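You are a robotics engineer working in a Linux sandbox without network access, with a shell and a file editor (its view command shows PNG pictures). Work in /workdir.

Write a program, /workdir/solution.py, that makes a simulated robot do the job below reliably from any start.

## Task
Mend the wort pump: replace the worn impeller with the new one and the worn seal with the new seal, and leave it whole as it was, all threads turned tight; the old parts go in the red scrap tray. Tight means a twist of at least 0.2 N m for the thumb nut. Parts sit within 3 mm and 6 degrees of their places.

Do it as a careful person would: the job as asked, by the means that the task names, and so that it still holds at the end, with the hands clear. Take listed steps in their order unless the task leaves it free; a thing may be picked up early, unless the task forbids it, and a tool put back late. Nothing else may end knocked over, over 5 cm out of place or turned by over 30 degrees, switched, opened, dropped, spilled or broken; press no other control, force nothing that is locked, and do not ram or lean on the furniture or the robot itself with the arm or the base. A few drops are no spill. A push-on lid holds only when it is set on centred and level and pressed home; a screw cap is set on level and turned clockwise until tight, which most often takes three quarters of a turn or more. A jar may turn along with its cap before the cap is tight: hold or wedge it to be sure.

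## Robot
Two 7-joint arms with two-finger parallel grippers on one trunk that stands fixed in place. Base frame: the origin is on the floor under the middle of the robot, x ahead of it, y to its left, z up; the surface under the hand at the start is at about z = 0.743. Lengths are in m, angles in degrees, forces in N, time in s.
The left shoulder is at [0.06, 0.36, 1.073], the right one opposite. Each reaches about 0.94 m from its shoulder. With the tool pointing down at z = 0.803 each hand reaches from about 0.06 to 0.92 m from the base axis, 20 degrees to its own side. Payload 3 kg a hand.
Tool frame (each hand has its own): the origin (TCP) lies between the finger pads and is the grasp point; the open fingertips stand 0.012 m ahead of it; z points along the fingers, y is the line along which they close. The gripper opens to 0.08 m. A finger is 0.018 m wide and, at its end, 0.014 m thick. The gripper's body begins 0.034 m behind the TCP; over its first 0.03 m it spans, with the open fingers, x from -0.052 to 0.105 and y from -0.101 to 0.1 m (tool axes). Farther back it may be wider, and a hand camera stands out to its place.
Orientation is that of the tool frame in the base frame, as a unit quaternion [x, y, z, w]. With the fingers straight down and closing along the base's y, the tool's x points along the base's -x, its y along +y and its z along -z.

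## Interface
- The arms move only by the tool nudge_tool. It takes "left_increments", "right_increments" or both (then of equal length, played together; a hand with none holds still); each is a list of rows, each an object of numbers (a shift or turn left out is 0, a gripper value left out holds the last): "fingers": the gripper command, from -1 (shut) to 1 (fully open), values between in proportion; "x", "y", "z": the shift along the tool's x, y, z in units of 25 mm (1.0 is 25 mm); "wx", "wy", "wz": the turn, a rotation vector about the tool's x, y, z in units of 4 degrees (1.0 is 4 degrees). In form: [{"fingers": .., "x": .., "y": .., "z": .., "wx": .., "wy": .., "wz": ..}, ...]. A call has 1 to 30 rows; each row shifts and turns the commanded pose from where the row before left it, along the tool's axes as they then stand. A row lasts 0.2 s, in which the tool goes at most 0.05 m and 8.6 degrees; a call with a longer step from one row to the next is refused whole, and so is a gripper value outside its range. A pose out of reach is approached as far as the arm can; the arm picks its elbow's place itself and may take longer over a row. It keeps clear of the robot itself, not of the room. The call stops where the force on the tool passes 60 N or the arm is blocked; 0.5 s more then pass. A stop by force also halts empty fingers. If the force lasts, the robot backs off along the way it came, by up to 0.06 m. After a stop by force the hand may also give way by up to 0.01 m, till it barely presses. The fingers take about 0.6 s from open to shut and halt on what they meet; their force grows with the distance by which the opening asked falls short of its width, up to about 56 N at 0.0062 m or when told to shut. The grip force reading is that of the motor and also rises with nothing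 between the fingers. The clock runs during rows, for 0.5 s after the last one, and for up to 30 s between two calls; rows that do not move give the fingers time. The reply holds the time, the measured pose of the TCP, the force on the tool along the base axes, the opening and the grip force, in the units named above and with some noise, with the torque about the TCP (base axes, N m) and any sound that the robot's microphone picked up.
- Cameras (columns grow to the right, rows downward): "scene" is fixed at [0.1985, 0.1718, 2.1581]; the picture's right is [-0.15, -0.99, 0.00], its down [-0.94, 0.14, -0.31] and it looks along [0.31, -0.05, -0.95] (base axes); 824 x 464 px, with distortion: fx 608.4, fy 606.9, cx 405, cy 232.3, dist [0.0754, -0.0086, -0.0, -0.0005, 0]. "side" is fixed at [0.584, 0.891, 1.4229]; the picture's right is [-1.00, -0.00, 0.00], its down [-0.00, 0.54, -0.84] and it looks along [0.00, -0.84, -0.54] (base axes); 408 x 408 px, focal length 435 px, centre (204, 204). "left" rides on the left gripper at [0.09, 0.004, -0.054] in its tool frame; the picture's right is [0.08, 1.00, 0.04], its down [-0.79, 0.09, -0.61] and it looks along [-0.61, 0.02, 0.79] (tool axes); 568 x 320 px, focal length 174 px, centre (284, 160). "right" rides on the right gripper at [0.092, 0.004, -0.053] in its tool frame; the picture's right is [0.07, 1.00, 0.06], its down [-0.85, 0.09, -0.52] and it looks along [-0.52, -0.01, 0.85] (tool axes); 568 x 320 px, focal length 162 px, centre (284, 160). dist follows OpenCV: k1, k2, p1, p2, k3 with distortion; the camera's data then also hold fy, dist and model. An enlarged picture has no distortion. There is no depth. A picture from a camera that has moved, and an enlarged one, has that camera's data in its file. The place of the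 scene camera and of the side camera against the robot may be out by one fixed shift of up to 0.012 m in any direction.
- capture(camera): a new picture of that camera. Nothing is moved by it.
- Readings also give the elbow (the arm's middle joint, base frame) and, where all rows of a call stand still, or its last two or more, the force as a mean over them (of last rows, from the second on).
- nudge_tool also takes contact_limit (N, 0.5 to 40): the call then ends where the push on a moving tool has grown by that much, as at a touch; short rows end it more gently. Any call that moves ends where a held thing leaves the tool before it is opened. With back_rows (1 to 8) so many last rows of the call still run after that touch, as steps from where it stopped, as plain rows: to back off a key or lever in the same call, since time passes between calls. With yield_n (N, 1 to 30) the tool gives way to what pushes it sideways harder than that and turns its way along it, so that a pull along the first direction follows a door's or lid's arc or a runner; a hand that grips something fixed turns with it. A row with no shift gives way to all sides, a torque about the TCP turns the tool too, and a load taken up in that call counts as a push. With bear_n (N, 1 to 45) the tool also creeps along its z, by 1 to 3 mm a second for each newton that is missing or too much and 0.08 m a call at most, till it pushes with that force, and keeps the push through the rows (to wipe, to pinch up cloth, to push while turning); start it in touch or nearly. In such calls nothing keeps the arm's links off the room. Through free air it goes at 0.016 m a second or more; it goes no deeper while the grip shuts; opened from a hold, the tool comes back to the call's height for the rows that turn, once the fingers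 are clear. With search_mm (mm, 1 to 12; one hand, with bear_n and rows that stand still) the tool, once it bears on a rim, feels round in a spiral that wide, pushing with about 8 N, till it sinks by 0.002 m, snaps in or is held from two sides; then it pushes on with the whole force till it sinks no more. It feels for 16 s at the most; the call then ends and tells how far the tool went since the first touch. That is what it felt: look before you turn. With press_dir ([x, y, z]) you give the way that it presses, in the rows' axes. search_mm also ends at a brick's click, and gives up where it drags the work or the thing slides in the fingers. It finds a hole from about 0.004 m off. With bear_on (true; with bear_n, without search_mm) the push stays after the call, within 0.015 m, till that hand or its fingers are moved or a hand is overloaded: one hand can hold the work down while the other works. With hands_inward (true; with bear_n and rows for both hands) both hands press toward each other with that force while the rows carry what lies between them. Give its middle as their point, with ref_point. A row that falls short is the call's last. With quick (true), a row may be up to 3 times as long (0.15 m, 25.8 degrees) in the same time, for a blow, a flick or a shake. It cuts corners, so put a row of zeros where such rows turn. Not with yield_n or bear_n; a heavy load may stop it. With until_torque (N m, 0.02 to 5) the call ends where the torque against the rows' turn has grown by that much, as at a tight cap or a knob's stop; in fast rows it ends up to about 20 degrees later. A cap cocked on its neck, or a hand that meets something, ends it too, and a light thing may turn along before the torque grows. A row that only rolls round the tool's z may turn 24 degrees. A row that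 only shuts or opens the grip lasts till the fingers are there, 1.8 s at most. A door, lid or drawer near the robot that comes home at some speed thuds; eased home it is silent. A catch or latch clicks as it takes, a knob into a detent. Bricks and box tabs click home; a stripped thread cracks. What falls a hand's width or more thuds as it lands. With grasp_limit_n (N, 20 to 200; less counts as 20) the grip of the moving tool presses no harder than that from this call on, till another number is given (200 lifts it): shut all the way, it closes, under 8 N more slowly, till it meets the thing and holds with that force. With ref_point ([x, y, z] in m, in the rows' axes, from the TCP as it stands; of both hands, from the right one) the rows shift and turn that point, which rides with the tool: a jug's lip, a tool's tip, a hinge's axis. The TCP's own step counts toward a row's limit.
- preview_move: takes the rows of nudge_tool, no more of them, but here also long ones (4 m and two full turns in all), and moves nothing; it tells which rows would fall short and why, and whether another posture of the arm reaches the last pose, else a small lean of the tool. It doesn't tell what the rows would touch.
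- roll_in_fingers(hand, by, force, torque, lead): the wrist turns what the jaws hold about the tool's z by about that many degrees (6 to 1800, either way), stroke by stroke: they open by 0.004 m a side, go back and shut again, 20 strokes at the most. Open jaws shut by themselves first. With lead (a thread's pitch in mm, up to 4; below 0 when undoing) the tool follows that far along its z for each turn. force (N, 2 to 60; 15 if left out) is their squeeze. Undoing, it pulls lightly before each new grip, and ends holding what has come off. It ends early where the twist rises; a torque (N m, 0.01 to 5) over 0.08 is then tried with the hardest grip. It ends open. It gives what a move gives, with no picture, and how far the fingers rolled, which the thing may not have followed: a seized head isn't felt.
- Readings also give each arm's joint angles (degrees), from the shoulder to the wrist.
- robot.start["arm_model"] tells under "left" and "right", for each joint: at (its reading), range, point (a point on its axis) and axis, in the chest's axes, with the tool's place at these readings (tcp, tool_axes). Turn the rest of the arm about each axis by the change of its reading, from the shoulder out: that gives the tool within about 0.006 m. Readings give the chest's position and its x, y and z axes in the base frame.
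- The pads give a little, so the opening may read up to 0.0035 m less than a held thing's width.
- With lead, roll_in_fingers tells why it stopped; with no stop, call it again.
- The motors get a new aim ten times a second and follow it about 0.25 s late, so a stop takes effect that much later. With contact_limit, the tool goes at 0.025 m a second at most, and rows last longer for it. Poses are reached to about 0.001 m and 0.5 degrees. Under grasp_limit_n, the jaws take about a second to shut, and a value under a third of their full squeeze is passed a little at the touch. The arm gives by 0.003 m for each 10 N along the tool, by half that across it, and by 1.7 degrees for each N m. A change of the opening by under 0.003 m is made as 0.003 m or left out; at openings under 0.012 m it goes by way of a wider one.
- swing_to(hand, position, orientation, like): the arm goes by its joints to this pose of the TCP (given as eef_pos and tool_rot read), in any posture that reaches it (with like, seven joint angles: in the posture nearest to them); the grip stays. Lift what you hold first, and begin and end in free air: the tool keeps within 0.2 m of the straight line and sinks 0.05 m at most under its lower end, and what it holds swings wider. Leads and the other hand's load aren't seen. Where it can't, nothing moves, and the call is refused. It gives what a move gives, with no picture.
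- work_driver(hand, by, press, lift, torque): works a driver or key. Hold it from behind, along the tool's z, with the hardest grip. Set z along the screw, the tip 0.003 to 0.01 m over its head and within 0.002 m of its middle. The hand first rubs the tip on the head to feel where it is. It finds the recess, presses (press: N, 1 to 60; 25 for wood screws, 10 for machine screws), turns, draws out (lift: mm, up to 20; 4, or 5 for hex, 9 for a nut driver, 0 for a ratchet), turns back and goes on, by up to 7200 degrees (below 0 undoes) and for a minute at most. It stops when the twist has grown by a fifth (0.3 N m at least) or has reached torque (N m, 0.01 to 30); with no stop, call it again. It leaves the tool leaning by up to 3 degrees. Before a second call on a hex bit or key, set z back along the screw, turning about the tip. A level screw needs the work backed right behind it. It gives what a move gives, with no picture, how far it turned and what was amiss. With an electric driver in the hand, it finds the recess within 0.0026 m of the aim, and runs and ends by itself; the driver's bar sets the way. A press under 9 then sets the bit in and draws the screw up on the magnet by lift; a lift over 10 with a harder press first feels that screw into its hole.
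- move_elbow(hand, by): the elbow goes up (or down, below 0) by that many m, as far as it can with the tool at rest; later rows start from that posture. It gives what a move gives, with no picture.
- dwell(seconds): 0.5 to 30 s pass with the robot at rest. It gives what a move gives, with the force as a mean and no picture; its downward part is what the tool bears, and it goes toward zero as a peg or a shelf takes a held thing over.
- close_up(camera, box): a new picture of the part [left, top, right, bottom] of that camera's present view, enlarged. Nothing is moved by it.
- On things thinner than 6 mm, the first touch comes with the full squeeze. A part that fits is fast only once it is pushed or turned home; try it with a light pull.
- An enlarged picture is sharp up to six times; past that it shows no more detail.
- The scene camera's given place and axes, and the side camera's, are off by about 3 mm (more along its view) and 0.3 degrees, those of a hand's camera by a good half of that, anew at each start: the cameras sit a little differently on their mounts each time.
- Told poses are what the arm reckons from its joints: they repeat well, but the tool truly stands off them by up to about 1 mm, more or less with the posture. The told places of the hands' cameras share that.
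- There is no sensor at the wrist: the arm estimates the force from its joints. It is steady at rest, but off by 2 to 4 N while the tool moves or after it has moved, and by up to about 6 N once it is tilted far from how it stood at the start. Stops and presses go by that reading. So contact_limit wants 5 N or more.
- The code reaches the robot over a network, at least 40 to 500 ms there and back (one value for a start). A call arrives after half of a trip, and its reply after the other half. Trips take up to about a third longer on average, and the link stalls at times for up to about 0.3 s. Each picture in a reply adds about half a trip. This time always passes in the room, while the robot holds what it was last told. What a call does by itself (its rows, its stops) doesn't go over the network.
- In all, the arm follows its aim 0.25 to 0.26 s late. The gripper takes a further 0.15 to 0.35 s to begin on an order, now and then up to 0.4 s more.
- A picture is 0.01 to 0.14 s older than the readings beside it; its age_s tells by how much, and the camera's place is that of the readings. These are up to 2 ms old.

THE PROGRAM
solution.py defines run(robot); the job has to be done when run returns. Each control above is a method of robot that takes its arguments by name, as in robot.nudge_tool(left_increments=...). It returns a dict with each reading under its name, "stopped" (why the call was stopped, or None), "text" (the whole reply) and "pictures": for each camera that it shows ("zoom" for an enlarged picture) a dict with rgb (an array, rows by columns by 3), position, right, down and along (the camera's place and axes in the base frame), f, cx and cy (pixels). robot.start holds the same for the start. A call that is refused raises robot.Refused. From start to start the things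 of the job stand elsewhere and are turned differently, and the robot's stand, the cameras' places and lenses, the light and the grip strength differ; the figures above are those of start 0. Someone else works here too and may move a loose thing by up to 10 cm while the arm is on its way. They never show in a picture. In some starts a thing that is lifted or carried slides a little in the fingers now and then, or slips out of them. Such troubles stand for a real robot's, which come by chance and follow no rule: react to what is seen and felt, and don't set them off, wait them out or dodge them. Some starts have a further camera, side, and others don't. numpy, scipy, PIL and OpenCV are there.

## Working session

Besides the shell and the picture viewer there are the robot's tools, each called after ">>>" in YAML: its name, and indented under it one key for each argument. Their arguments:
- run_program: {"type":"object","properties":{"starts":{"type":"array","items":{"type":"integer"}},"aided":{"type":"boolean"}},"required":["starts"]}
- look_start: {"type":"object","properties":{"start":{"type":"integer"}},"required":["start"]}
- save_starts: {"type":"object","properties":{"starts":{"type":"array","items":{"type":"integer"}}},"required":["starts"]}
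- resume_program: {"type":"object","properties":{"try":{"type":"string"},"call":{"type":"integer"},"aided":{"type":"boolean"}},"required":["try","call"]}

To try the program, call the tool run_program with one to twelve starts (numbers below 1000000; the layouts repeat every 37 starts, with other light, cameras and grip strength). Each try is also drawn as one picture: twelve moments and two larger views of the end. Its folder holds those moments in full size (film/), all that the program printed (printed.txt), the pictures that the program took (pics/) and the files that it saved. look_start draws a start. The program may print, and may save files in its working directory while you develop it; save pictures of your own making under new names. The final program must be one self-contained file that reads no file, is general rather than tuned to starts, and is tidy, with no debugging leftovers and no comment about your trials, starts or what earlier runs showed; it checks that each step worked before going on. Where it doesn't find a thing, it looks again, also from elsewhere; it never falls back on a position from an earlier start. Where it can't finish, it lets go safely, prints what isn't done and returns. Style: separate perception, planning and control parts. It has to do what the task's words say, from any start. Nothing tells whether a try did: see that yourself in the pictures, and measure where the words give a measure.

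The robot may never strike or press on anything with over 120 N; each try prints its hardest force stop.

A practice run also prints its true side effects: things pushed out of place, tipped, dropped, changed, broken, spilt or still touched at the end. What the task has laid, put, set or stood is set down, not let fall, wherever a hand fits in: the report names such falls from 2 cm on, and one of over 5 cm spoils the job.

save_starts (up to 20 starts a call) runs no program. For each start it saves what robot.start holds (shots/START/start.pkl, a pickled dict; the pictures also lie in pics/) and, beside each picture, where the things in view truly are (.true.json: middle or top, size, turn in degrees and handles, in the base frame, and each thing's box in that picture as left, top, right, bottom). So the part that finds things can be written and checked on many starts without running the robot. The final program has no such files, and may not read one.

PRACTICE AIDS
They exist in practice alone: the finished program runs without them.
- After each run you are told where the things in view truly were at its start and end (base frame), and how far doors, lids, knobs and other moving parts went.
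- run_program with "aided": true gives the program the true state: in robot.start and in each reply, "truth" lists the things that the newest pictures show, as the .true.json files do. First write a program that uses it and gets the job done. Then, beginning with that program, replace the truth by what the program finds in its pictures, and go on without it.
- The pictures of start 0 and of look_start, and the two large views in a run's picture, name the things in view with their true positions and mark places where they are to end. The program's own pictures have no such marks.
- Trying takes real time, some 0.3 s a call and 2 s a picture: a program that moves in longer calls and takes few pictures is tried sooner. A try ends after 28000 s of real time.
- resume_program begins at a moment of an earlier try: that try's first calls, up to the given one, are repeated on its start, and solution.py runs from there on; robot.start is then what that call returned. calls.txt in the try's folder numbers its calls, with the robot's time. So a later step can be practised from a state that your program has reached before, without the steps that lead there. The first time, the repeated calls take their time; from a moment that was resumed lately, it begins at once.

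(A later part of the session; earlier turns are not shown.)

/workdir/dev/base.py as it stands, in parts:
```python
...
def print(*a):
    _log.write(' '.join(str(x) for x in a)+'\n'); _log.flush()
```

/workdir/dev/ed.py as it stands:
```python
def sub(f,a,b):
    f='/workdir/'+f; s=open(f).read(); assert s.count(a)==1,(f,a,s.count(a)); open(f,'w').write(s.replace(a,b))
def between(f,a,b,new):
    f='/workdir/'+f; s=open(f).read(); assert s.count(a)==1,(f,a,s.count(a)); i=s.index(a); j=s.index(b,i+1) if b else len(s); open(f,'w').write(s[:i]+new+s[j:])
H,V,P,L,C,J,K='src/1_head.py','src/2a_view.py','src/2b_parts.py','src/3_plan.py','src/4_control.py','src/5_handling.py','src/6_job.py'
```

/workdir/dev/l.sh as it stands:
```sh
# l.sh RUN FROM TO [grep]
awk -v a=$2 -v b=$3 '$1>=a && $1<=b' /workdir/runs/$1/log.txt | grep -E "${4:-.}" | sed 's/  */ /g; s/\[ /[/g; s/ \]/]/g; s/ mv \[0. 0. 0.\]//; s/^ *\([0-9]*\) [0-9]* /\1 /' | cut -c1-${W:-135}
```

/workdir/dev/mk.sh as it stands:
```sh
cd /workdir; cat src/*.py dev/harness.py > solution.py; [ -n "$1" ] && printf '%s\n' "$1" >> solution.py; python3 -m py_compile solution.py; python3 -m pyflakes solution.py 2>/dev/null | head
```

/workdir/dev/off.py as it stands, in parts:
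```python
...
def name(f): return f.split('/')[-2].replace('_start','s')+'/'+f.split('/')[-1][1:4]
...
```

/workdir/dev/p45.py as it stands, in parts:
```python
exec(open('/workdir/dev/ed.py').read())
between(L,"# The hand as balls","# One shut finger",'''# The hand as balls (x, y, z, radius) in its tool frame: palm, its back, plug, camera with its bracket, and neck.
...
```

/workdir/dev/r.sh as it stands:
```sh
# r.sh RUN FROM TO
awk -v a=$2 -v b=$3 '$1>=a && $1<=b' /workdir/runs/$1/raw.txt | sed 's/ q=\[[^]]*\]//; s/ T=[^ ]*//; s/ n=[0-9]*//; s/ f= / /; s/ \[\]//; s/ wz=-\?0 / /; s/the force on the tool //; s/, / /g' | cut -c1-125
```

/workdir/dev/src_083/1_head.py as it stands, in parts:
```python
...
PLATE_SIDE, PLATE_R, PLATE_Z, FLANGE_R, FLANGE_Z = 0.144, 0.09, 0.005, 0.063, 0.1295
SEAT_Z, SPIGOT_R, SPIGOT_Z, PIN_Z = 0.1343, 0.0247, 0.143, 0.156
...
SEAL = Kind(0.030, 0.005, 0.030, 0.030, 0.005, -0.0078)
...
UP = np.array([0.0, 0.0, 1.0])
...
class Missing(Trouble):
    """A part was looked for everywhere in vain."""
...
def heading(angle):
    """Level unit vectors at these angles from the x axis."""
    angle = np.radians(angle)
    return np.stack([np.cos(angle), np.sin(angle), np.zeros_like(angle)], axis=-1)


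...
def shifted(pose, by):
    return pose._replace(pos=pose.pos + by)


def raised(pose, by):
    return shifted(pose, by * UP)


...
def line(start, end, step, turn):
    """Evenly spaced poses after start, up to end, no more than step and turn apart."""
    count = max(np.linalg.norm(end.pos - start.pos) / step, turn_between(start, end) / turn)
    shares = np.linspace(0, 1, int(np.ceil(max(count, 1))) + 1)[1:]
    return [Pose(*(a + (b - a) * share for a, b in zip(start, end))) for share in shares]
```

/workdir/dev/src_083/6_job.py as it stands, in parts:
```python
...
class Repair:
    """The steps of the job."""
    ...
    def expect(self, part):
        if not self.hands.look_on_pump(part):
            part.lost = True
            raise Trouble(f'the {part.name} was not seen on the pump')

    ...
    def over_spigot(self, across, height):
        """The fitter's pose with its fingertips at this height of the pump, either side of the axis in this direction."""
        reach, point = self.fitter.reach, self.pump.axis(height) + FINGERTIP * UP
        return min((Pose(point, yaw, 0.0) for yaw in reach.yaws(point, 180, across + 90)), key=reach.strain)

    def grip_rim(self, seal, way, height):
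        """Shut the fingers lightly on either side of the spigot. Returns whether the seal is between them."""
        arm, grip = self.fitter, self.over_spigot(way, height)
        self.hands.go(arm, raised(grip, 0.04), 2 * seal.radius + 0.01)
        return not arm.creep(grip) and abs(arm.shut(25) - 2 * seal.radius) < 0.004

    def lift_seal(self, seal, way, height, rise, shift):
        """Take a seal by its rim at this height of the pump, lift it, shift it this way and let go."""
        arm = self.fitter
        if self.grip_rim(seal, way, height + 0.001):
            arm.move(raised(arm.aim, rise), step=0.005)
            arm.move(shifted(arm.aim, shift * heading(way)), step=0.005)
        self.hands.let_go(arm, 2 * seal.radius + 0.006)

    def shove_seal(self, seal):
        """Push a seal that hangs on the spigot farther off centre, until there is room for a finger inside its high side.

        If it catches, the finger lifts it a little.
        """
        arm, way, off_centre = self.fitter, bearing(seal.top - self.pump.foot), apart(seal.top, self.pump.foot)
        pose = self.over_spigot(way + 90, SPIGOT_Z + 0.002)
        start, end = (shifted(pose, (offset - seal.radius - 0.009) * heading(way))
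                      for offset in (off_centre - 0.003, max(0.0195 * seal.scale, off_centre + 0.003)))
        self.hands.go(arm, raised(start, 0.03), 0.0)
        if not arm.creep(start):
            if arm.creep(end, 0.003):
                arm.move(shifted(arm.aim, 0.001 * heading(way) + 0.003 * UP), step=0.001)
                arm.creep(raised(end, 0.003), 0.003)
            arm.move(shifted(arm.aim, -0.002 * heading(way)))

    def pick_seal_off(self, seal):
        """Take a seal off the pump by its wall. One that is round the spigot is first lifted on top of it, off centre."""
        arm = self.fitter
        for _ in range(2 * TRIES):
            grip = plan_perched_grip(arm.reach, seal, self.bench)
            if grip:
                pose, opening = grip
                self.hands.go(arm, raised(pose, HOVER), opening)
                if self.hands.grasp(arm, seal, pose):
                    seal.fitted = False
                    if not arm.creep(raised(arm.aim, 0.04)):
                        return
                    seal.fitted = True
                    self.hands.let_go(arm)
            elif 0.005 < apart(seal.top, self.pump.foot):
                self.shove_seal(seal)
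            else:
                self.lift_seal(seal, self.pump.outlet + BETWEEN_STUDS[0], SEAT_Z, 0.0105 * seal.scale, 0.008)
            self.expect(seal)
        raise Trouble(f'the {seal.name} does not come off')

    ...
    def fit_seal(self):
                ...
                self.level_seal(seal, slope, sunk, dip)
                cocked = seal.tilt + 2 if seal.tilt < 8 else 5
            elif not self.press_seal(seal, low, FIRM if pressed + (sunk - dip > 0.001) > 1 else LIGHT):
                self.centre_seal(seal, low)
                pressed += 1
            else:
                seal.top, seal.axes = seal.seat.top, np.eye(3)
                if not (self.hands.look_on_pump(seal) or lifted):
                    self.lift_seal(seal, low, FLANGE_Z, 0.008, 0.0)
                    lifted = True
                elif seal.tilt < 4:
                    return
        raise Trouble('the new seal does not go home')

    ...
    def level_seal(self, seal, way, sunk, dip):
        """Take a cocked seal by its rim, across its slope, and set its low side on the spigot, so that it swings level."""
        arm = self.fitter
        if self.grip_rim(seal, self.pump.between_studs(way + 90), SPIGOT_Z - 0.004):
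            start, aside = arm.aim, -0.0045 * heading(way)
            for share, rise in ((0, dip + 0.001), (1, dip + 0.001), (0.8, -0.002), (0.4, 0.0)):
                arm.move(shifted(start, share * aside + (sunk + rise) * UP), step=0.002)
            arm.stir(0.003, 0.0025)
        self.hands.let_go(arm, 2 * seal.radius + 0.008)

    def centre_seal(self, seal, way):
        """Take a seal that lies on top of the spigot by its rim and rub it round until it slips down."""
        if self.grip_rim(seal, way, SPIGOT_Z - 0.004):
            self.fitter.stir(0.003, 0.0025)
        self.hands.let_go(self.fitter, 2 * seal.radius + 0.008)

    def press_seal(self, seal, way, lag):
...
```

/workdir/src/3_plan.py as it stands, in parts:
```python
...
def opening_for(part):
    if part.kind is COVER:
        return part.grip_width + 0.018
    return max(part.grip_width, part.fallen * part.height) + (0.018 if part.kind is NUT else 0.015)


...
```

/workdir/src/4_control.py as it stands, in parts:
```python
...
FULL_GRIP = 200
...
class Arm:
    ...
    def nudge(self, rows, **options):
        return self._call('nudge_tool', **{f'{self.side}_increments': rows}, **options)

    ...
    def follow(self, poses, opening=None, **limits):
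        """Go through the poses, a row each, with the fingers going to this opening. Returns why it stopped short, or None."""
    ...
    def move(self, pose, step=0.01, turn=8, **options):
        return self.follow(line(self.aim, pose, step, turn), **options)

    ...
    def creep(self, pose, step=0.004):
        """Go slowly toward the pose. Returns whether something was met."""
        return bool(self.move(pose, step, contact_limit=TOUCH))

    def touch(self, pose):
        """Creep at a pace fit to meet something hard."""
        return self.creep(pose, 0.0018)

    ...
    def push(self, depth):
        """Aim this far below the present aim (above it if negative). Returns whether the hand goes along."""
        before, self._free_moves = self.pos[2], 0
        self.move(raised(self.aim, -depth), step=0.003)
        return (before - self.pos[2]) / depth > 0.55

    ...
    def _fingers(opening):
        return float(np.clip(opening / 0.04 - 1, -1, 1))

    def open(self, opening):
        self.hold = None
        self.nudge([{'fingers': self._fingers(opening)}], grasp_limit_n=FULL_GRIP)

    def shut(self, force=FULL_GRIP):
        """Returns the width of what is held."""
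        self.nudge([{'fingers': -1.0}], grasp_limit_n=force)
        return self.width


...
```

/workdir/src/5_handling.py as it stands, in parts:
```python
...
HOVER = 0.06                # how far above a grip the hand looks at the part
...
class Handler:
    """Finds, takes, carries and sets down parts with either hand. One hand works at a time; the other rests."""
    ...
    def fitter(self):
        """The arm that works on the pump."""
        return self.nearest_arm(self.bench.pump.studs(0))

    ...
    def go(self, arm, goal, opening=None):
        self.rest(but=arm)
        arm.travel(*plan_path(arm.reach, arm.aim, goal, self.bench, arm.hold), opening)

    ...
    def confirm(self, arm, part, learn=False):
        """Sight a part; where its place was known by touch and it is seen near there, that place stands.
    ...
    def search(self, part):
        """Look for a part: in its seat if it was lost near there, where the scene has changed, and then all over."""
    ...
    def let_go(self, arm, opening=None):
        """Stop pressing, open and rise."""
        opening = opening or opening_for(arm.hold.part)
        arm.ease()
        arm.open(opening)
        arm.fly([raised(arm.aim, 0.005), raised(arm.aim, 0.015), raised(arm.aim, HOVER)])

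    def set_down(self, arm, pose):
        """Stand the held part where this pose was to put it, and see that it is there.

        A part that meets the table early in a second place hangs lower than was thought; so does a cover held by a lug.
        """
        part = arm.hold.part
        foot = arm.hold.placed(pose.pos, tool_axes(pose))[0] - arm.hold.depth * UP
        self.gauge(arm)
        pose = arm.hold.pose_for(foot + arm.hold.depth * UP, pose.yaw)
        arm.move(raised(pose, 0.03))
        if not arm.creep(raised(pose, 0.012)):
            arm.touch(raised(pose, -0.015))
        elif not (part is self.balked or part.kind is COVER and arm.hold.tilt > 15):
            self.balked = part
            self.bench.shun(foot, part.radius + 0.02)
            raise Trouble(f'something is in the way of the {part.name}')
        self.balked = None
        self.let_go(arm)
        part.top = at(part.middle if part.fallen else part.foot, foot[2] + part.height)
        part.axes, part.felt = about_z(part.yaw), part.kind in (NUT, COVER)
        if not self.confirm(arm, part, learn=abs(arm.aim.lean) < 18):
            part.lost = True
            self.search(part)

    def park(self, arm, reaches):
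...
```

```bash
cd /workdir && cat > dev/p46.py <<'E'
exec(open('/workdir/dev/ed.py').read())
sub(J,"""        if not self.confirm(arm, part, learn=abs(arm.aim.lean) < 18):
            part.lost = True
            self.search(part)
""",'''        if not (self.confirm(arm, part, learn=abs(arm.aim.lean) < 18) or part.kind is SEAL and self.wipe_off(arm, part)):
            part.lost = True
            self.search(part)

    def wipe_off(self, arm, seal):
        """A seal that is not seen where it was let go may cling to a pad. Returns whether it is there afterwards."""
        arm.move(raised(arm.aim, 0.015 - HOVER))
        arm.touch(raised(arm.aim, -0.025))
        arm.push(0.003)
        arm.open(opening_for(seal) + 0.01)
        self.let_go(arm, opening_for(seal))
        return self.confirm(arm, seal)
''')
sub(K,'''    def lift_seal(self''','''    def release_rim(self, seal):
        """Open only a little: fingers that have slipped off the rim would fling the seal."""
        self.hands.let_go(self.fitter, min(self.fitter.width, 2 * seal.radius) + 0.008)

    def lift_seal(self''')
sub(K,"        self.hands.let_go(arm, 2 * seal.radius + 0.006)\n","        self.release_rim(seal)\n")
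sub(K,"        self.hands.let_go(arm, 2 * seal.radius + 0.008)\n","        self.release_rim(seal)\n")
sub(K,"        self.hands.let_go(self.fitter, 2 * seal.radius + 0.008)\n","        self.release_rim(seal)\n")
E
python3 dev/p46.py; for r in 085_start84 085_start89 085_start91 085_start93 082_start76 082_start79 082_start81; do echo $r; grep -A4 "\[25\]" runs/$r/raw.txt | grep -B2 -A2 "left the tool" | sed 's/ q=.*\] / /; s/ T=[^ ]*//; s/ wz=[^ ]*//' | cut -c1-110; done
```

```text
085_start84
268 l n=1 dz=0.0 f=-1.0 [25] p=[0.677, 0.2566, 0.8807] F=[-1.1, 2.6, -0.3] w=0.0543 
269 l n=2 dz=-9.7 f= [] p=[0.6775, 0.2557, 0.8909] F=[-1.9, 0.9, -1.3] w=0.0543 
270 l n=2 dz=0.0 f= [] p=[0.682, 0.2491, 0.8901] F=[-0.7, 0.6, -1.2] w=0.0492  the held thing left the tool; t
271 l n=1 dz=0.0 f= [] p=[0.6818, 0.2492, 0.89] F=[-1.1, 0.0, -1.2] w=0.0536 
272 l n=1 dz=0.0 f=0.531 [200] p=[0.6818, 0.2492, 0.89] F=[-1.1, 0.1, -1.0] w=0.0616 
085_start89
306 l n=1 dz=0.0 f=-1.0 [25] p=[0.6938, 0.0544, 0.8895] F=[2.0, -1.6, -0.2] w=0.0576 
307 l n=3 dz=-10.2 f= [] p=[0.6933, 0.0546, 0.9003] F=[0.9, -0.2, -1.6] w=0.0576 
308 l n=2 dz=0.0 f= [] p=[0.6981, 0.0471, 0.8995] F=[1.7, 0.2, -0.3] w=0.0528  the held thing left the tool; t
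309 l n=1 dz=0.0 f= [] p=[0.6982, 0.0473, 0.8995] F=[-0.7, 1.1, -0.4] w=0.0331 
310 l n=1 dz=0.0 f=0.611 [200] p=[0.6978, 0.0467, 0.8995] F=[1.8, 0.1, -1.6] w=0.064 
085_start91
381 l n=1 dz=0.0 f=-1.0 [25] p=[0.7384, 0.0377, 0.8844] F=[1.1, -0.3, 1.3] w=0.0613 
382 l n=3 dz=-10.9 f= [] p=[0.7382, 0.0379, 0.8961] F=[1.0, 1.3, 0.1] w=0.0613 
383 l n=2 dz=0.0 f= [] p=[0.74, 0.0298, 0.8959] F=[0.7, 1.2, 1.5] w=0.0378  the held thing left the tool; the 
384 l n=1 dz=0.0 f= [] p=[0.7398, 0.0391, 0.8951] F=[-5.1, 16.7, -1.0] w=0.0128 
385 l n=1 dz=0.0 f=0.702 [200] p=[0.7394, 0.0404, 0.8953] F=[0.3, 0.9, -0.1] w=0.0676 
085_start93
289 l n=1 dz=0.0 f=-1.0 [25] p=[0.7091, 0.1216, 0.8872] F=[0.4, 1.3, -0.6] w=0.0549 
290 l n=2 dz=-9.8 f= [] p=[0.709, 0.1217, 0.8979] F=[-0.9, 0.6, -0.3] w=0.0549 
291 l n=2 dz=0.0 f= [] p=[0.7135, 0.1146, 0.8974] F=[-0.6, 2.0, 0.1] w=0.0322  the held thing left the tool; t
292 l n=1 dz=0.0 f= [] p=[0.7095, 0.1225, 0.896] F=[-15.4, 15.3, -0.9] w=0.0101 
293 l n=1 dz=0.0 f=0.546 [200] p=[0.7093, 0.1236, 0.8959] F=[-0.3, 0.9, -0.1] w=0.0616 
082_start76
344 l n=1 dz=0.0 f=-1.0 [25] p=[0.6728, 0.2458, 0.8762] F=[0.1, 0.5, 0.4] w=0.0547 
345 l n=2 dz=-9.7 f= [] p=[0.6723, 0.2458, 0.8868] F=[0.3, 1.2, -0.3] w=0.0547 
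346 l n=2 dz=0.0 f= [] p=[0.676, 0.2385, 0.8858] F=[1.0, 1.5, -0.2] w=0.0428  the held thing left the tool; th
347 l n=1 dz=0.0 f= [] p=[0.6759, 0.2387, 0.8856] F=[0.3, 2.2, -0.4] w=0.0308 
348 l n=1 dz=0.0 f=0.542 [200] p=[0.6761, 0.2384, 0.886] F=[0.8, 2.0, -0.2] w=0.0619 
082_start79
294 l n=1 dz=0.0 f=-1.0 [25] p=[0.7375, 0.1742, 0.8853] F=[1.7, 0.4, 1.9] w=0.0563 
295 l n=3 dz=-10.0 f= [] p=[0.7371, 0.1738, 0.8967] F=[1.6, 0.1, 0.9] w=0.0563 
296 l n=2 dz=0.0 f= [] p=[0.7413, 0.167, 0.8954] F=[1.3, 0.2, 1.7] w=0.0483  the held thing left the tool; the
297 l n=1 dz=0.0 f= [] p=[0.7412, 0.1669, 0.8952] F=[1.2, 0.3, 1.8] w=0.0332 
298 l n=1 dz=0.0 f=0.584 [200] p=[0.7412, 0.167, 0.8952] F=[1.3, 0.2, 1.7] w=0.0634 
082_start81
285 l n=1 dz=0.0 f=-1.0 [25] p=[0.6713, 0.3232, 0.8982] F=[0.9, -0.8, 0.7] w=0.0608 
286 l n=3 dz=-10.8 f= [] p=[0.6707, 0.3236, 0.9096] F=[-1.0, -1.2, -0.3] w=0.0608 
287 l n=2 dz=0.0 f= [] p=[0.6757, 0.3166, 0.9081] F=[0.0, -0.2, -0.3] w=0.046  the held thing left the tool; t
288 l n=1 dz=0.0 f= [] p=[0.6748, 0.3178, 0.9068] F=[-1.3, 0.3, -1.4] w=0.0296 
289 l n=1 dz=0.0 f=0.696 [200] p=[0.6725, 0.3235, 0.9067] F=[-7.0, 9.0, 1.9] w=0.0669 
```

```bash
cd /workdir && cat > dev/p47.py <<'E'
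exec(open('/workdir/dev/ed.py').read())
sub(K,"""            arm.move(raised(arm.aim, rise), step=0.005)
            arm.move(shifted(arm.aim, shift * heading(way)), step=0.005)
""","""            for by in ((rise + shift / 2) * UP, shift * heading(way), -shift / 2 * UP):
                if arm.move(shifted(arm.aim, by), step=0.004):
                    break
""")
E
python3 dev/p47.py; grep "===== scrap the worn seal" runs/085_start9[13]/log.txt runs/085_start8[49]/log.txt; sh dev/mk.sh "RESUME=('085_start93',284,'scrap the worn seal'); UNTIL='scrap the worn seal'"
```

```text
runs/085_start91/log.txt: 374  774 ===== scrap the worn seal
runs/085_start93/log.txt: 282  532 ===== scrap the worn seal
runs/085_start84/log.txt: 263  536 ===== scrap the worn seal
runs/085_start89/log.txt: 299  494 ===== scrap the worn seal
```

```bash
cd /workdir && cat > dev/x24.py <<'E'
UNTIL='scrap the worn seal'; _run=run
def run(robot):
    global RESUME
    c=robot.start['clock']; y=robot.start['left_eef_pos'][0]+robot.start['right_eef_pos'][0]
    RESUME=min([(774,'085_start91',374),(532,'085_start93',282),(536,'085_start84',263),(494,'085_start89',299)],key=lambda t:abs(t[0]-c))[1:]+(UNTIL,)
    _run(robot)
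_ls=Repair.lift_seal
def ls(self,seal,*a):
    _ls(self,seal,*a); self.expect(seal); raise Missing('enough')
Repair.lift_seal=ls
Handler.rest_=Handler.rest
E
sh dev/mk.sh "$(cat dev/x24.py)"
```

```text
(no output)
```

>>> resume_program:
  try: "085_start93"
  call: 282
  aided: true

```text
start 93: the program ran to its end; ended at 571 s after 20 calls; force stops 0; side effects: none; picture: runs/088_start93/film.png
truly, at the start (base frame, m): new impeller middle [0.794, 0.213, 0.77], turned -162.0 degrees; new seal middle [0.744, 0.339, 0.769], turned 159.0 degrees; pump cover middle [0.711, 0.116, 0.91], turned -80.0 degrees; thumb nut middle [0.756, 0.109, 0.907], turned -20.0 degrees; thumb nut middle [0.701, 0.168, 0.906], turned 93.0 degrees; thumb nut middle [0.67, 0.094, 0.907], turned -73.0 degrees; scrap tray top [0.671, -0.216, 0.754], turned -87.0 degrees; seal rest middle [0.742, 0.338, 0.758], turned -87.0 degrees; red scrap tray middle [0.671, -0.216, 0.765], turned -87.0 degrees
truly, at the end (base frame, m): new impeller middle [0.794, 0.213, 0.77], turned -162.0 degrees; new seal middle [0.744, 0.339, 0.769], turned 159.0 degrees; pump cover middle [0.472, -0.061, 0.781], turned -80.0 degrees; thumb nut middle [0.515, 0.094, 0.769], turned -124.0 degrees; thumb nut middle [0.531, 0.2, 0.769], turned -73.0 degrees; thumb nut middle [0.606, 0.289, 0.769], turned -163.0 degrees; worn impeller middle [0.712, -0.214, 0.774], turned -140.0 degrees; worn seal middle [0.722, 0.106, 0.882], turned -75.0 degrees; scrap tray top [0.671, -0.216, 0.754], turned -87.0 degrees
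Setback: enough.
Not done: scrap the worn seal.
```

>>> resume_program:
  try: "085_start89"
  call: 299
  aided: true

```text
start 89: the program ran to its end; ended at 528 s after 21 calls; force stops 0; side effects: none; picture: runs/089_start89/film.png
truly, at the start (base frame, m): new impeller middle [0.694, 0.203, 0.767], turned 97.0 degrees; new seal middle [0.577, 0.263, 0.765], turned -165.0 degrees; pump cover middle [0.695, 0.049, 0.914], turned -81.0 degrees; thumb nut middle [0.742, 0.041, 0.91], turned 24.0 degrees; thumb nut middle [0.686, 0.104, 0.911], turned -159.0 degrees; thumb nut middle [0.653, 0.026, 0.91], turned 16.0 degrees; worn seal middle [0.694, 0.054, 0.879], turned -81.0 degrees; scrap tray top [0.8, -0.276, 0.75], turned -77.0 degrees; seal rest middle [0.578, 0.265, 0.754], turned -72.0 degrees
truly, at the end (base frame, m): new impeller middle [0.694, 0.203, 0.767], turned 97.0 degrees; new seal middle [0.577, 0.263, 0.765], turned -165.0 degrees; pump cover middle [0.441, -0.21, 0.779], turned -81.0 degrees; thumb nut middle [0.501, 0.11, 0.766], turned -140.0 degrees; thumb nut middle [0.501, 0.006, 0.766], turned 172.0 degrees; thumb nut middle [0.56, -0.1, 0.766], turned -164.0 degrees; worn impeller middle [0.761, -0.284, 0.771], turned -123.0 degrees; worn seal middle [0.706, 0.039, 0.884], turned -74.0 degrees; scrap tray top [0.8, -0.276, 0.75], turned -77.0 degrees
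Setback: enough.
Not done: scrap the worn seal.
```

```bash
cd /workdir && sh dev/r.sh 088_start93 288 296; sh dev/r.sh 089_start89 305 313; grep -h accept runs/08[89]*/log.txt | cut -c1-110; grep "^29[0-5] " runs/085_start93/raw.txt | cut -c1-20; sh dev/l.sh 085_start93 290 300
```

```text
288 l dz=39.6 [7] p=[0.7094 0.1214 0.8875] F=[0.1 0.4 0.6] w=0.0655 
289 l dz=0.0 f=-1.0 [25] p=[0.7094 0.1214 0.8876] F=[0.0 0.4 0.5] w=0.0549 
290 l dz=-13.8 p=[0.7091 0.1215 0.9009] F=[-0.6 1.1 -0.8] w=0.0549 
291 l dz=0.0 p=[0.7136 0.1148 0.9009] F=[0.0 0.5 0.3] w=0.0371  the held thing left the tool; the commanded pose is now the 
292 l dz=0.0 p=[0.7091 0.1229 0.8998] F=[-21.4 19.4 6.3] w=0.0088 
293 l dz=0.0 f=0.127 [200] p=[0.7091 0.123 0.8998] F=[0.0 2.2 1.2] w=0.0455 
294 l dz=-60.0 p=[0.7138 0.1146 0.9597] F=[-0.8 1.7 -0.4] w=0.0455 
295 l dz=8.7 f=1.0 p=[0.7092 0.1215 0.952] F=[-0.1 1.9 0.4] w=0.0794 
305 l dz=39.4 [7] p=[0.6928 0.0547 0.891] F=[1.2 -1.1 0.0] w=0.0688 
306 l dz=0.0 f=-1.0 [25] p=[0.6928 0.0546 0.8911] F=[0.9 -1.4 -0.2] w=0.0574 
307 l dz=-14.2 p=[0.6934 0.054 0.9056] F=[1.0 -0.4 -0.4] w=0.0574 
308 l dz=0.0 p=[0.6972 0.0473 0.905] F=[1.2 -1.0 -1.7] w=0.0549 
309 l dz=4.0 p=[0.6972 0.0472 0.9054] F=[1.2 -1.5 -1.6] w=0.0524  the held thing left the tool; the commanded pose is now the
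310 l dz=0.0 p=[0.6972 0.0472 0.9054] F=[1.2 -1.5 -1.6] w=0.0327 
311 l dz=0.0 f=0.51 [200] p=[0.6972 0.0472 0.9055] F=[1.2 -0.9 -1.0] w=0.0606 
312 l dz=-60.0 p=[0.697 0.0476 0.9658] F=[1.5 -0.6 -0.3] w=0.0606 
313 l dz=11.5 f=1.0 p=[0.6942 0.0541 0.9539] F=[1.6 0.4 0.1] w=0.0796 
 296  561 accept True  worn seal [0.722 0.106 0.882] tilt 16/17 ERR [-0.1  0.1 -0.2] mv [ 12.9 -16.1   5. ]  l
 314  519 accept True  worn seal [0.706 0.04  0.885] tilt 19/20 ERR [0.1 0.7 0.8] mv [ 12.9 -15.2   4.8]  look
290 l n=2 dz=-9.8 wz
291 l n=2 dz=0.0 wz=
292 l n=1 dz=0.0 wz=
293 l n=1 dz=0.0 wz=
294 l n=4 dz=-60.0 w
295 l n=2 dz=5.9 wz=
294 lift_seal worn seal [0.709 0.122 0.877] tilt 0/19 ERR [-7.6 18.7 -5.3] 
296 accept True worn seal [0.717 0.104 0.882] tilt 18/19 ERR [0.3 1. -0.2] mv [8.1 -18.4 5.] look_on_pump 0.95
```

```bash
cd /workdir && cat > dev/p48.py <<'E'
exec(open('/workdir/dev/ed.py').read())
between(K,"    def lift_seal(self","    def shove_seal",'''    def lift_seal(self, seal, way, height, rise, shift):
        """Take a seal by its rim with the fingertips at this height of the pump, lift it, shift it this way and let go."""
        arm = self.fitter
        if self.grip_rim(seal, way, height) and not arm.move(raised(arm.aim, rise), step=0.005):
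            arm.move(shifted(arm.aim, shift * heading(way)), step=0.005)
        self.release_rim(seal)

''')
sub(K,"BETWEEN_STUDS[0], SEAT_Z, 0.0105 * seal.scale, 0.008)","BETWEEN_STUDS[0], SEAT_Z - 0.002, 0.0135 * seal.scale, 0.008)")
sub(K,"self.lift_seal(seal, low, FLANGE_Z, 0.008, 0.0)","self.lift_seal(seal, low, FLANGE_Z + 0.001, 0.008, 0.0)")
E
python3 dev/p48.py; sh dev/mk.sh "$(cat dev/x24.py)"
```

```text
(no output)
```

>>> resume_program:
  try: "085_start93"
  call: 282
  aided: true

```text
start 93: the program ran to its end; ended at 569 s after 20 calls; force stops 0; side effects: none; picture: runs/090_start93/film.png
truly, at the start (base frame, m): new impeller middle [0.794, 0.213, 0.77], turned -162.0 degrees; new seal middle [0.744, 0.339, 0.769], turned 159.0 degrees; pump cover middle [0.711, 0.116, 0.91], turned -80.0 degrees; thumb nut middle [0.756, 0.109, 0.907], turned -20.0 degrees; thumb nut middle [0.701, 0.168, 0.906], turned 93.0 degrees; thumb nut middle [0.67, 0.094, 0.907], turned -73.0 degrees; scrap tray top [0.671, -0.216, 0.754], turned -87.0 degrees; seal rest middle [0.742, 0.338, 0.758], turned -87.0 degrees; red scrap tray middle [0.671, -0.216, 0.765], turned -87.0 degrees
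truly, at the end (base frame, m): new impeller middle [0.794, 0.213, 0.77], turned -162.0 degrees; new seal middle [0.744, 0.339, 0.769], turned 159.0 degrees; pump cover middle [0.472, -0.061, 0.781], turned -80.0 degrees; thumb nut middle [0.515, 0.094, 0.769], turned -124.0 degrees; thumb nut middle [0.531, 0.2, 0.769], turned -73.0 degrees; thumb nut middle [0.606, 0.289, 0.769], turned -163.0 degrees; worn impeller middle [0.712, -0.214, 0.774], turned -140.0 degrees; worn seal middle [0.708, 0.113, 0.882], turned -79.0 degrees; scrap tray top [0.671, -0.216, 0.754], turned -87.0 degrees
Setback: enough.
Not done: scrap the worn seal.
```

>>> resume_program:
  try: "085_start89"
  call: 299
  aided: true

```text
start 89: the program ran to its end; ended at 528 s after 20 calls; force stops 0; side effects: none; picture: runs/091_start89/film.png
truly, at the start (base frame, m): new impeller middle [0.694, 0.203, 0.767], turned 97.0 degrees; new seal middle [0.577, 0.263, 0.765], turned -165.0 degrees; pump cover middle [0.695, 0.049, 0.914], turned -81.0 degrees; thumb nut middle [0.742, 0.041, 0.91], turned 24.0 degrees; thumb nut middle [0.686, 0.104, 0.911], turned -159.0 degrees; thumb nut middle [0.653, 0.026, 0.91], turned 16.0 degrees; worn seal middle [0.694, 0.054, 0.879], turned -81.0 degrees; scrap tray top [0.8, -0.276, 0.75], turned -77.0 degrees; seal rest middle [0.578, 0.265, 0.754], turned -72.0 degrees
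truly, at the end (base frame, m): new impeller middle [0.694, 0.203, 0.767], turned 97.0 degrees; new seal middle [0.577, 0.263, 0.765], turned -165.0 degrees; pump cover middle [0.441, -0.21, 0.779], turned -81.0 degrees; thumb nut middle [0.501, 0.11, 0.766], turned -140.0 degrees; thumb nut middle [0.501, 0.006, 0.766], turned 172.0 degrees; thumb nut middle [0.56, -0.1, 0.766], turned -164.0 degrees; worn impeller middle [0.761, -0.284, 0.771], turned -123.0 degrees; worn seal middle [0.706, 0.041, 0.884], turned -74.0 degrees; scrap tray top [0.8, -0.276, 0.75], turned -77.0 degrees
Setback: enough.
Not done: scrap the worn seal.
```

```bash
cd /workdir && sh dev/r.sh 090_start93 288 294; sh dev/r.sh 091_start89 305 311; for r in 85 87 88 90 92 94 62; do grep -m1 -A3 "\[25\]" runs/085_start$r/raw.txt | grep -o "w=[0-9.]*" | tr '\n' ' '; echo; done
```

```text
288 l dz=40.9 [7] p=[0.7087 0.1226 0.8845] F=[0.8 2.4 -0.4] w=0.0655 
289 l dz=0.0 f=-1.0 [25] p=[0.7085 0.1219 0.8842] F=[0.8 2.4 -1.0] w=0.0549 
290 l dz=-12.6 p=[0.7087 0.1223 0.8963] F=[0.3 0.9 -0.2] w=0.0549 
291 l dz=0.0 p=[0.7132 0.1162 0.8968] F=[-0.6 1.7 0.5] w=0.0549 
292 l dz=0.2 p=[0.7132 0.1165 0.8969] F=[-0.5 1.7 0.4] w=0.0549 
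293 l dz=0.0 f=0.572 [200] p=[0.7126 0.1157 0.8969] F=[0.5 1.7 1.4] w=0.063 
294 l dz=-60.0 p=[0.7126 0.1159 0.956] F=[-0.5 1.2 -0.1] w=0.063 
305 l dz=39.7 [7] p=[0.6934 0.0538 0.887] F=[0.1 -0.8 -0.7] w=0.0688 
306 l dz=0.0 f=-1.0 [25] p=[0.6935 0.0538 0.8871] F=[0.2 -1.0 -0.8] w=0.0578 
307 l dz=-13.2 p=[0.6937 0.0531 0.9] F=[1.6 0.1 0.1] w=0.0578 
308 l dz=0.0 p=[0.6979 0.0468 0.9013] F=[1.4 -0.3 -1.2] w=0.053  the held thing left the tool; the commanded pose is now the 
309 l dz=0.0 p=[0.6977 0.0469 0.9013] F=[1.7 -0.1 -0.9] w=0.0331 
310 l dz=0.0 f=0.524 [200] p=[0.6979 0.0463 0.9009] F=[1.5 0.7 -1.2] w=0.0614 
311 l dz=-60.0 p=[0.6975 0.0471 0.961] F=[2.7 -0.1 -0.1] w=0.0614 
w=0.06 w=0.06 w=0.06 w=0.06 
w=0.0616 w=0.0616 w=0.059 w=0.0607 
w=0.0595 w=0.0595 w=0.0595 w=0.0595 
w=0.0573 w=0.0573 w=0.0573 w=0.0573 
w=0.0542 w=0.0542 w=0.0542 w=0.0542 
w=0.0552 w=0.0552 w=0.0552 w=0.0552 
w=0.063 w=0.063 w=0.063 w=0.063 
```

```bash
cd /workdir && cat > dev/p49.py <<'E'
exec(open('/workdir/dev/ed.py').read())
sub(C,'''    def shut(self, force=FULL_GRIP):
        """Returns the width of what is held."""
        self.nudge([{'fingers': -1.0}], grasp_limit_n=force)''','''    def shut(self, force=FULL_GRIP, opening=0.0):
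        """Returns the width of what is held."""
        self.nudge([{'fingers': self._fingers(opening)}], grasp_limit_n=force)''')
between(K,"    def grip_rim(self","    def shove_seal",'''    def grip_rim(self, seal, way, height):
        """Close the fingers lightly on either side of the spigot. Returns whether the seal is between them.

        They are told to close only a little, since a seal that tips between them would be flung.
        """
        arm, grip, width = self.fitter, self.over_spigot(way, height), 2 * seal.radius
        self.hands.go(arm, raised(grip, 0.04), width + 0.01)
        return not arm.creep(grip) and abs(arm.shut(20, width - 0.004) - width) < 0.003

    def release_rim(self, seal):
        self.hands.let_go(self.fitter, 2 * seal.radius + 0.008)

    def lift_seal(self, seal, way, height, rise, shift):
        """Take a seal by its rim with the fingertips at this height of the pump, lift it, shift it this way and let go."""
        arm = self.fitter
        if self.grip_rim(seal, way, height):
            up = raised(arm.aim, rise)
            arm.follow(line(arm.aim, up, 0.005, 8) + [shifted(up, share * shift * heading(way)) for share in (0, 0.5, 1)])
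        self.release_rim(seal)

''')
E
python3 dev/p49.py; sh dev/mk.sh "$(cat dev/x24.py)"
```

```text
(no output)
```

>>> resume_program:
  try: "085_start93"
  call: 282
  aided: true

```text
start 93: the program ran to its end; ended at 570 s after 19 calls; force stops 0; side effects: none; picture: runs/092_start93/film.png
truly, at the start (base frame, m): new impeller middle [0.794, 0.213, 0.77], turned -162.0 degrees; new seal middle [0.744, 0.339, 0.769], turned 159.0 degrees; pump cover middle [0.711, 0.116, 0.91], turned -80.0 degrees; thumb nut middle [0.756, 0.109, 0.907], turned -20.0 degrees; thumb nut middle [0.701, 0.168, 0.906], turned 93.0 degrees; thumb nut middle [0.67, 0.094, 0.907], turned -73.0 degrees; scrap tray top [0.671, -0.216, 0.754], turned -87.0 degrees; seal rest middle [0.742, 0.338, 0.758], turned -87.0 degrees; red scrap tray middle [0.671, -0.216, 0.765], turned -87.0 degrees
truly, at the end (base frame, m): new impeller middle [0.794, 0.213, 0.77], turned -162.0 degrees; new seal middle [0.744, 0.339, 0.769], turned 159.0 degrees; pump cover middle [0.472, -0.061, 0.781], turned -80.0 degrees; thumb nut middle [0.515, 0.094, 0.769], turned -124.0 degrees; thumb nut middle [0.531, 0.2, 0.769], turned -73.0 degrees; thumb nut middle [0.606, 0.289, 0.769], turned -163.0 degrees; worn impeller middle [0.712, -0.214, 0.774], turned -140.0 degrees; worn seal middle [0.712, 0.116, 0.882], turned -82.0 degrees; scrap tray top [0.671, -0.216, 0.754], turned -87.0 degrees
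Setback: enough.
Not done: scrap the worn seal.
```

>>> resume_program:
  try: "085_start89"
  call: 299
  aided: true

```text
start 89: the program ran to its end; ended at 530 s after 19 calls; force stops 0; side effects: none; picture: runs/093_start89/film.png
truly, at the start (base frame, m): new impeller middle [0.694, 0.203, 0.767], turned 97.0 degrees; new seal middle [0.577, 0.263, 0.765], turned -165.0 degrees; pump cover middle [0.695, 0.049, 0.914], turned -81.0 degrees; thumb nut middle [0.742, 0.041, 0.91], turned 24.0 degrees; thumb nut middle [0.686, 0.104, 0.911], turned -159.0 degrees; thumb nut middle [0.653, 0.026, 0.91], turned 16.0 degrees; worn seal middle [0.694, 0.054, 0.879], turned -81.0 degrees; scrap tray top [0.8, -0.276, 0.75], turned -77.0 degrees; seal rest middle [0.578, 0.265, 0.754], turned -72.0 degrees
truly, at the end (base frame, m): new impeller middle [0.694, 0.203, 0.767], turned 97.0 degrees; new seal middle [0.577, 0.263, 0.765], turned -165.0 degrees; pump cover middle [0.441, -0.21, 0.779], turned -81.0 degrees; thumb nut middle [0.501, 0.11, 0.766], turned -140.0 degrees; thumb nut middle [0.501, 0.006, 0.766], turned 172.0 degrees; thumb nut middle [0.56, -0.1, 0.766], turned -164.0 degrees; worn impeller middle [0.761, -0.284, 0.771], turned -123.0 degrees; worn seal middle [0.701, 0.05, 0.885], turned -74.0 degrees; scrap tray top [0.8, -0.276, 0.75], turned -77.0 degrees
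Setback: enough.
Not done: scrap the worn seal.
```

```bash
cd /workdir && sh dev/r.sh 092_start93 289 292; sh dev/r.sh 093_start89 306 309; cat dev/x20.py dev/seal.py
```

```text
289 l dz=0.0 f=0.296 [20] p=[0.7092 0.1216 0.8843] F=[0.9 1.2 1.0] w=0.0553 
290 l dz=-12.6 p=[0.7131 0.1146 0.8971] F=[-0.5 1.8 0.1] w=0.0553 
291 l dz=-0.1 p=[0.7131 0.1149 0.897] F=[-0.4 1.8 0.1] w=0.0553 
292 l dz=0.0 f=0.596 [200] p=[0.7131 0.1148 0.897] F=[-0.5 1.8 0.1] w=0.0633 
306 l dz=0.0 f=0.361 [20] p=[0.6931 0.0533 0.8875] F=[1.1 -0.8 -0.3] w=0.058 
307 l dz=-13.2 p=[0.6978 0.0463 0.9004] F=[2.1 -0.5 0.5] w=0.0543  the held thing left the tool; the commanded pose is now th
308 l dz=0.0 p=[0.6978 0.0463 0.9003] F=[2.0 -0.6 0.6] w=0.0568 
309 l dz=0.0 f=0.661 [200] p=[0.6978 0.0463 0.9004] F=[2.0 -0.6 0.6] w=0.0669 
CAP[:]=[1600,45]; UNTIL='put the cover on'
def again(self):
    del HOOK['put the cover on']
    seal=self.parts['new seal']
    for i,(a,rise,sh) in enumerate(((22,0.012,0.0025),(90,0.018,0.0025),(137,0.016,-0.0025),(43,0.012,-0.003),(158,0.018,0.003),(90,0.012,-0.003))):
        log('-- again',i)
        self.lift_seal(seal,self.pump.outlet+a,SEAT_Z,rise,sh); seal.top=self.pump.axis(SPIGOT_Z)
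        if attempt(self.fit_seal) and attempt(self.fit_seal): break
HOOK['put the cover on']=again
import sys,re
for run in sys.argv[1:]:
    on=False; out=[]
    for l in open(f'/workdir/runs/{run}/log.txt'):
        w=l.split()
        if '=====' in l: on='seal' in l or 'cover on' in l
        if not on or len(w)<3: continue
        if '=====' in l or '--' == w[2]: out.append(f'\n{w[0]} '+' '.join(w[3:])+':')
        elif w[2]=='accept' and 'seal' in l:
            m=re.search(r'\[([^]]*)\] tilt (\S+) ERR \[([^]]*)\]',l); z=float(m[1].split()[2])*1000-float(m[3].split()[2])
            out.append(f"({'' if w[3]=='True' else '?'}{m[2]} z{z%100:.0f})")
        elif w[2] in('lift_seal','centre_seal','right_seal','shove_seal','level_seal'): out.append(w[2][:2].upper())
        elif w[2]=='press_home': out.append('P'+w[3][0]+w[5])
        elif w[2]=='grasp' and 'seal' in l: out.append('G'+w[3][0])
        elif w[2] in('TROUBLE','TEXT'): out.append(f'<{w[0]} {" ".join(w[3:11])}>')
    print('##',run,' '.join(out))
```

```bash
cd /workdir && cat > dev/unused.py <<'E'
import ast,glob,collections,re
src=''.join(open(f).read() for f in sorted(glob.glob('/workdir/src/*.py')))
t=ast.parse(src); use=collections.Counter()
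for n in ast.walk(t):
    if isinstance(n,ast.Name) and isinstance(n.ctx,ast.Load): use[n.id]+=1
    if isinstance(n,ast.Attribute) and isinstance(n.ctx,ast.Load): use[n.attr]+=1
for n in ast.walk(t):
    if isinstance(n,(ast.FunctionDef,ast.ClassDef)) and not use[n.name] and not n.name.startswith('__'): print('unused def',n.name)
    if isinstance(n,ast.Name) and isinstance(n.ctx,ast.Store) and not use[n.id] and n.id!='_': print('unused name',n.id,n.lineno)
    if isinstance(n,ast.Attribute) and isinstance(n.ctx,ast.Store) and not use[n.attr]: print('unused attr',n.attr,n.lineno)
    if isinstance(n,ast.alias) and not use[n.asname or n.name]: print('unused import',n.name)
    if isinstance(n,ast.FunctionDef):
        loads={m.id for m in ast.walk(n) if isinstance(m,ast.Name) and isinstance(m.ctx,ast.Load)}
        for a in n.args.args:
            if a.arg not in loads and a.arg!='self': print('unused arg',n.name,a.arg)
        for m in ast.walk(n):
            if isinstance(m,ast.Name) and isinstance(m.ctx,ast.Store) and m.id not in loads and m.id!='_': print('unused local',n.name,m.id)
L=src.split('\n'); print(len(L),'lines; longest',max(map(len,L)),'over 130:',sum(len(l)>130 for l in L),'over 120:',sum(len(l)>120 for l in L))
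for i,l in enumerate(L):
    if re.search(r'\b(start \d|trial|earlier run|truth|debug|pickle|open\(.*\.)',l) and 'arm.open' not in l: print(i,l)
E
python3 dev/unused.py; sh dev/mk.sh
```

```text
2239 lines; longest 137 over 130: 8 over 120: 62
```

```bash
cd /workdir && ls runs | tail -2 && sh dev/mk.sh && tail -3 solution.py && grep -c "wipe_off\|release_rim" solution.py
```

```text
092_start93
093_start89
    out = [(t, wrap_step(t, f), *a) for t, f, *a in _steps(self)]; titles = [s[0] for s in out]
    return out[titles.index(RESUME[2]) if RESUME else 0:titles.index(UNTIL) + 1 if UNTIL else None]
Repair.steps = steps
6
```

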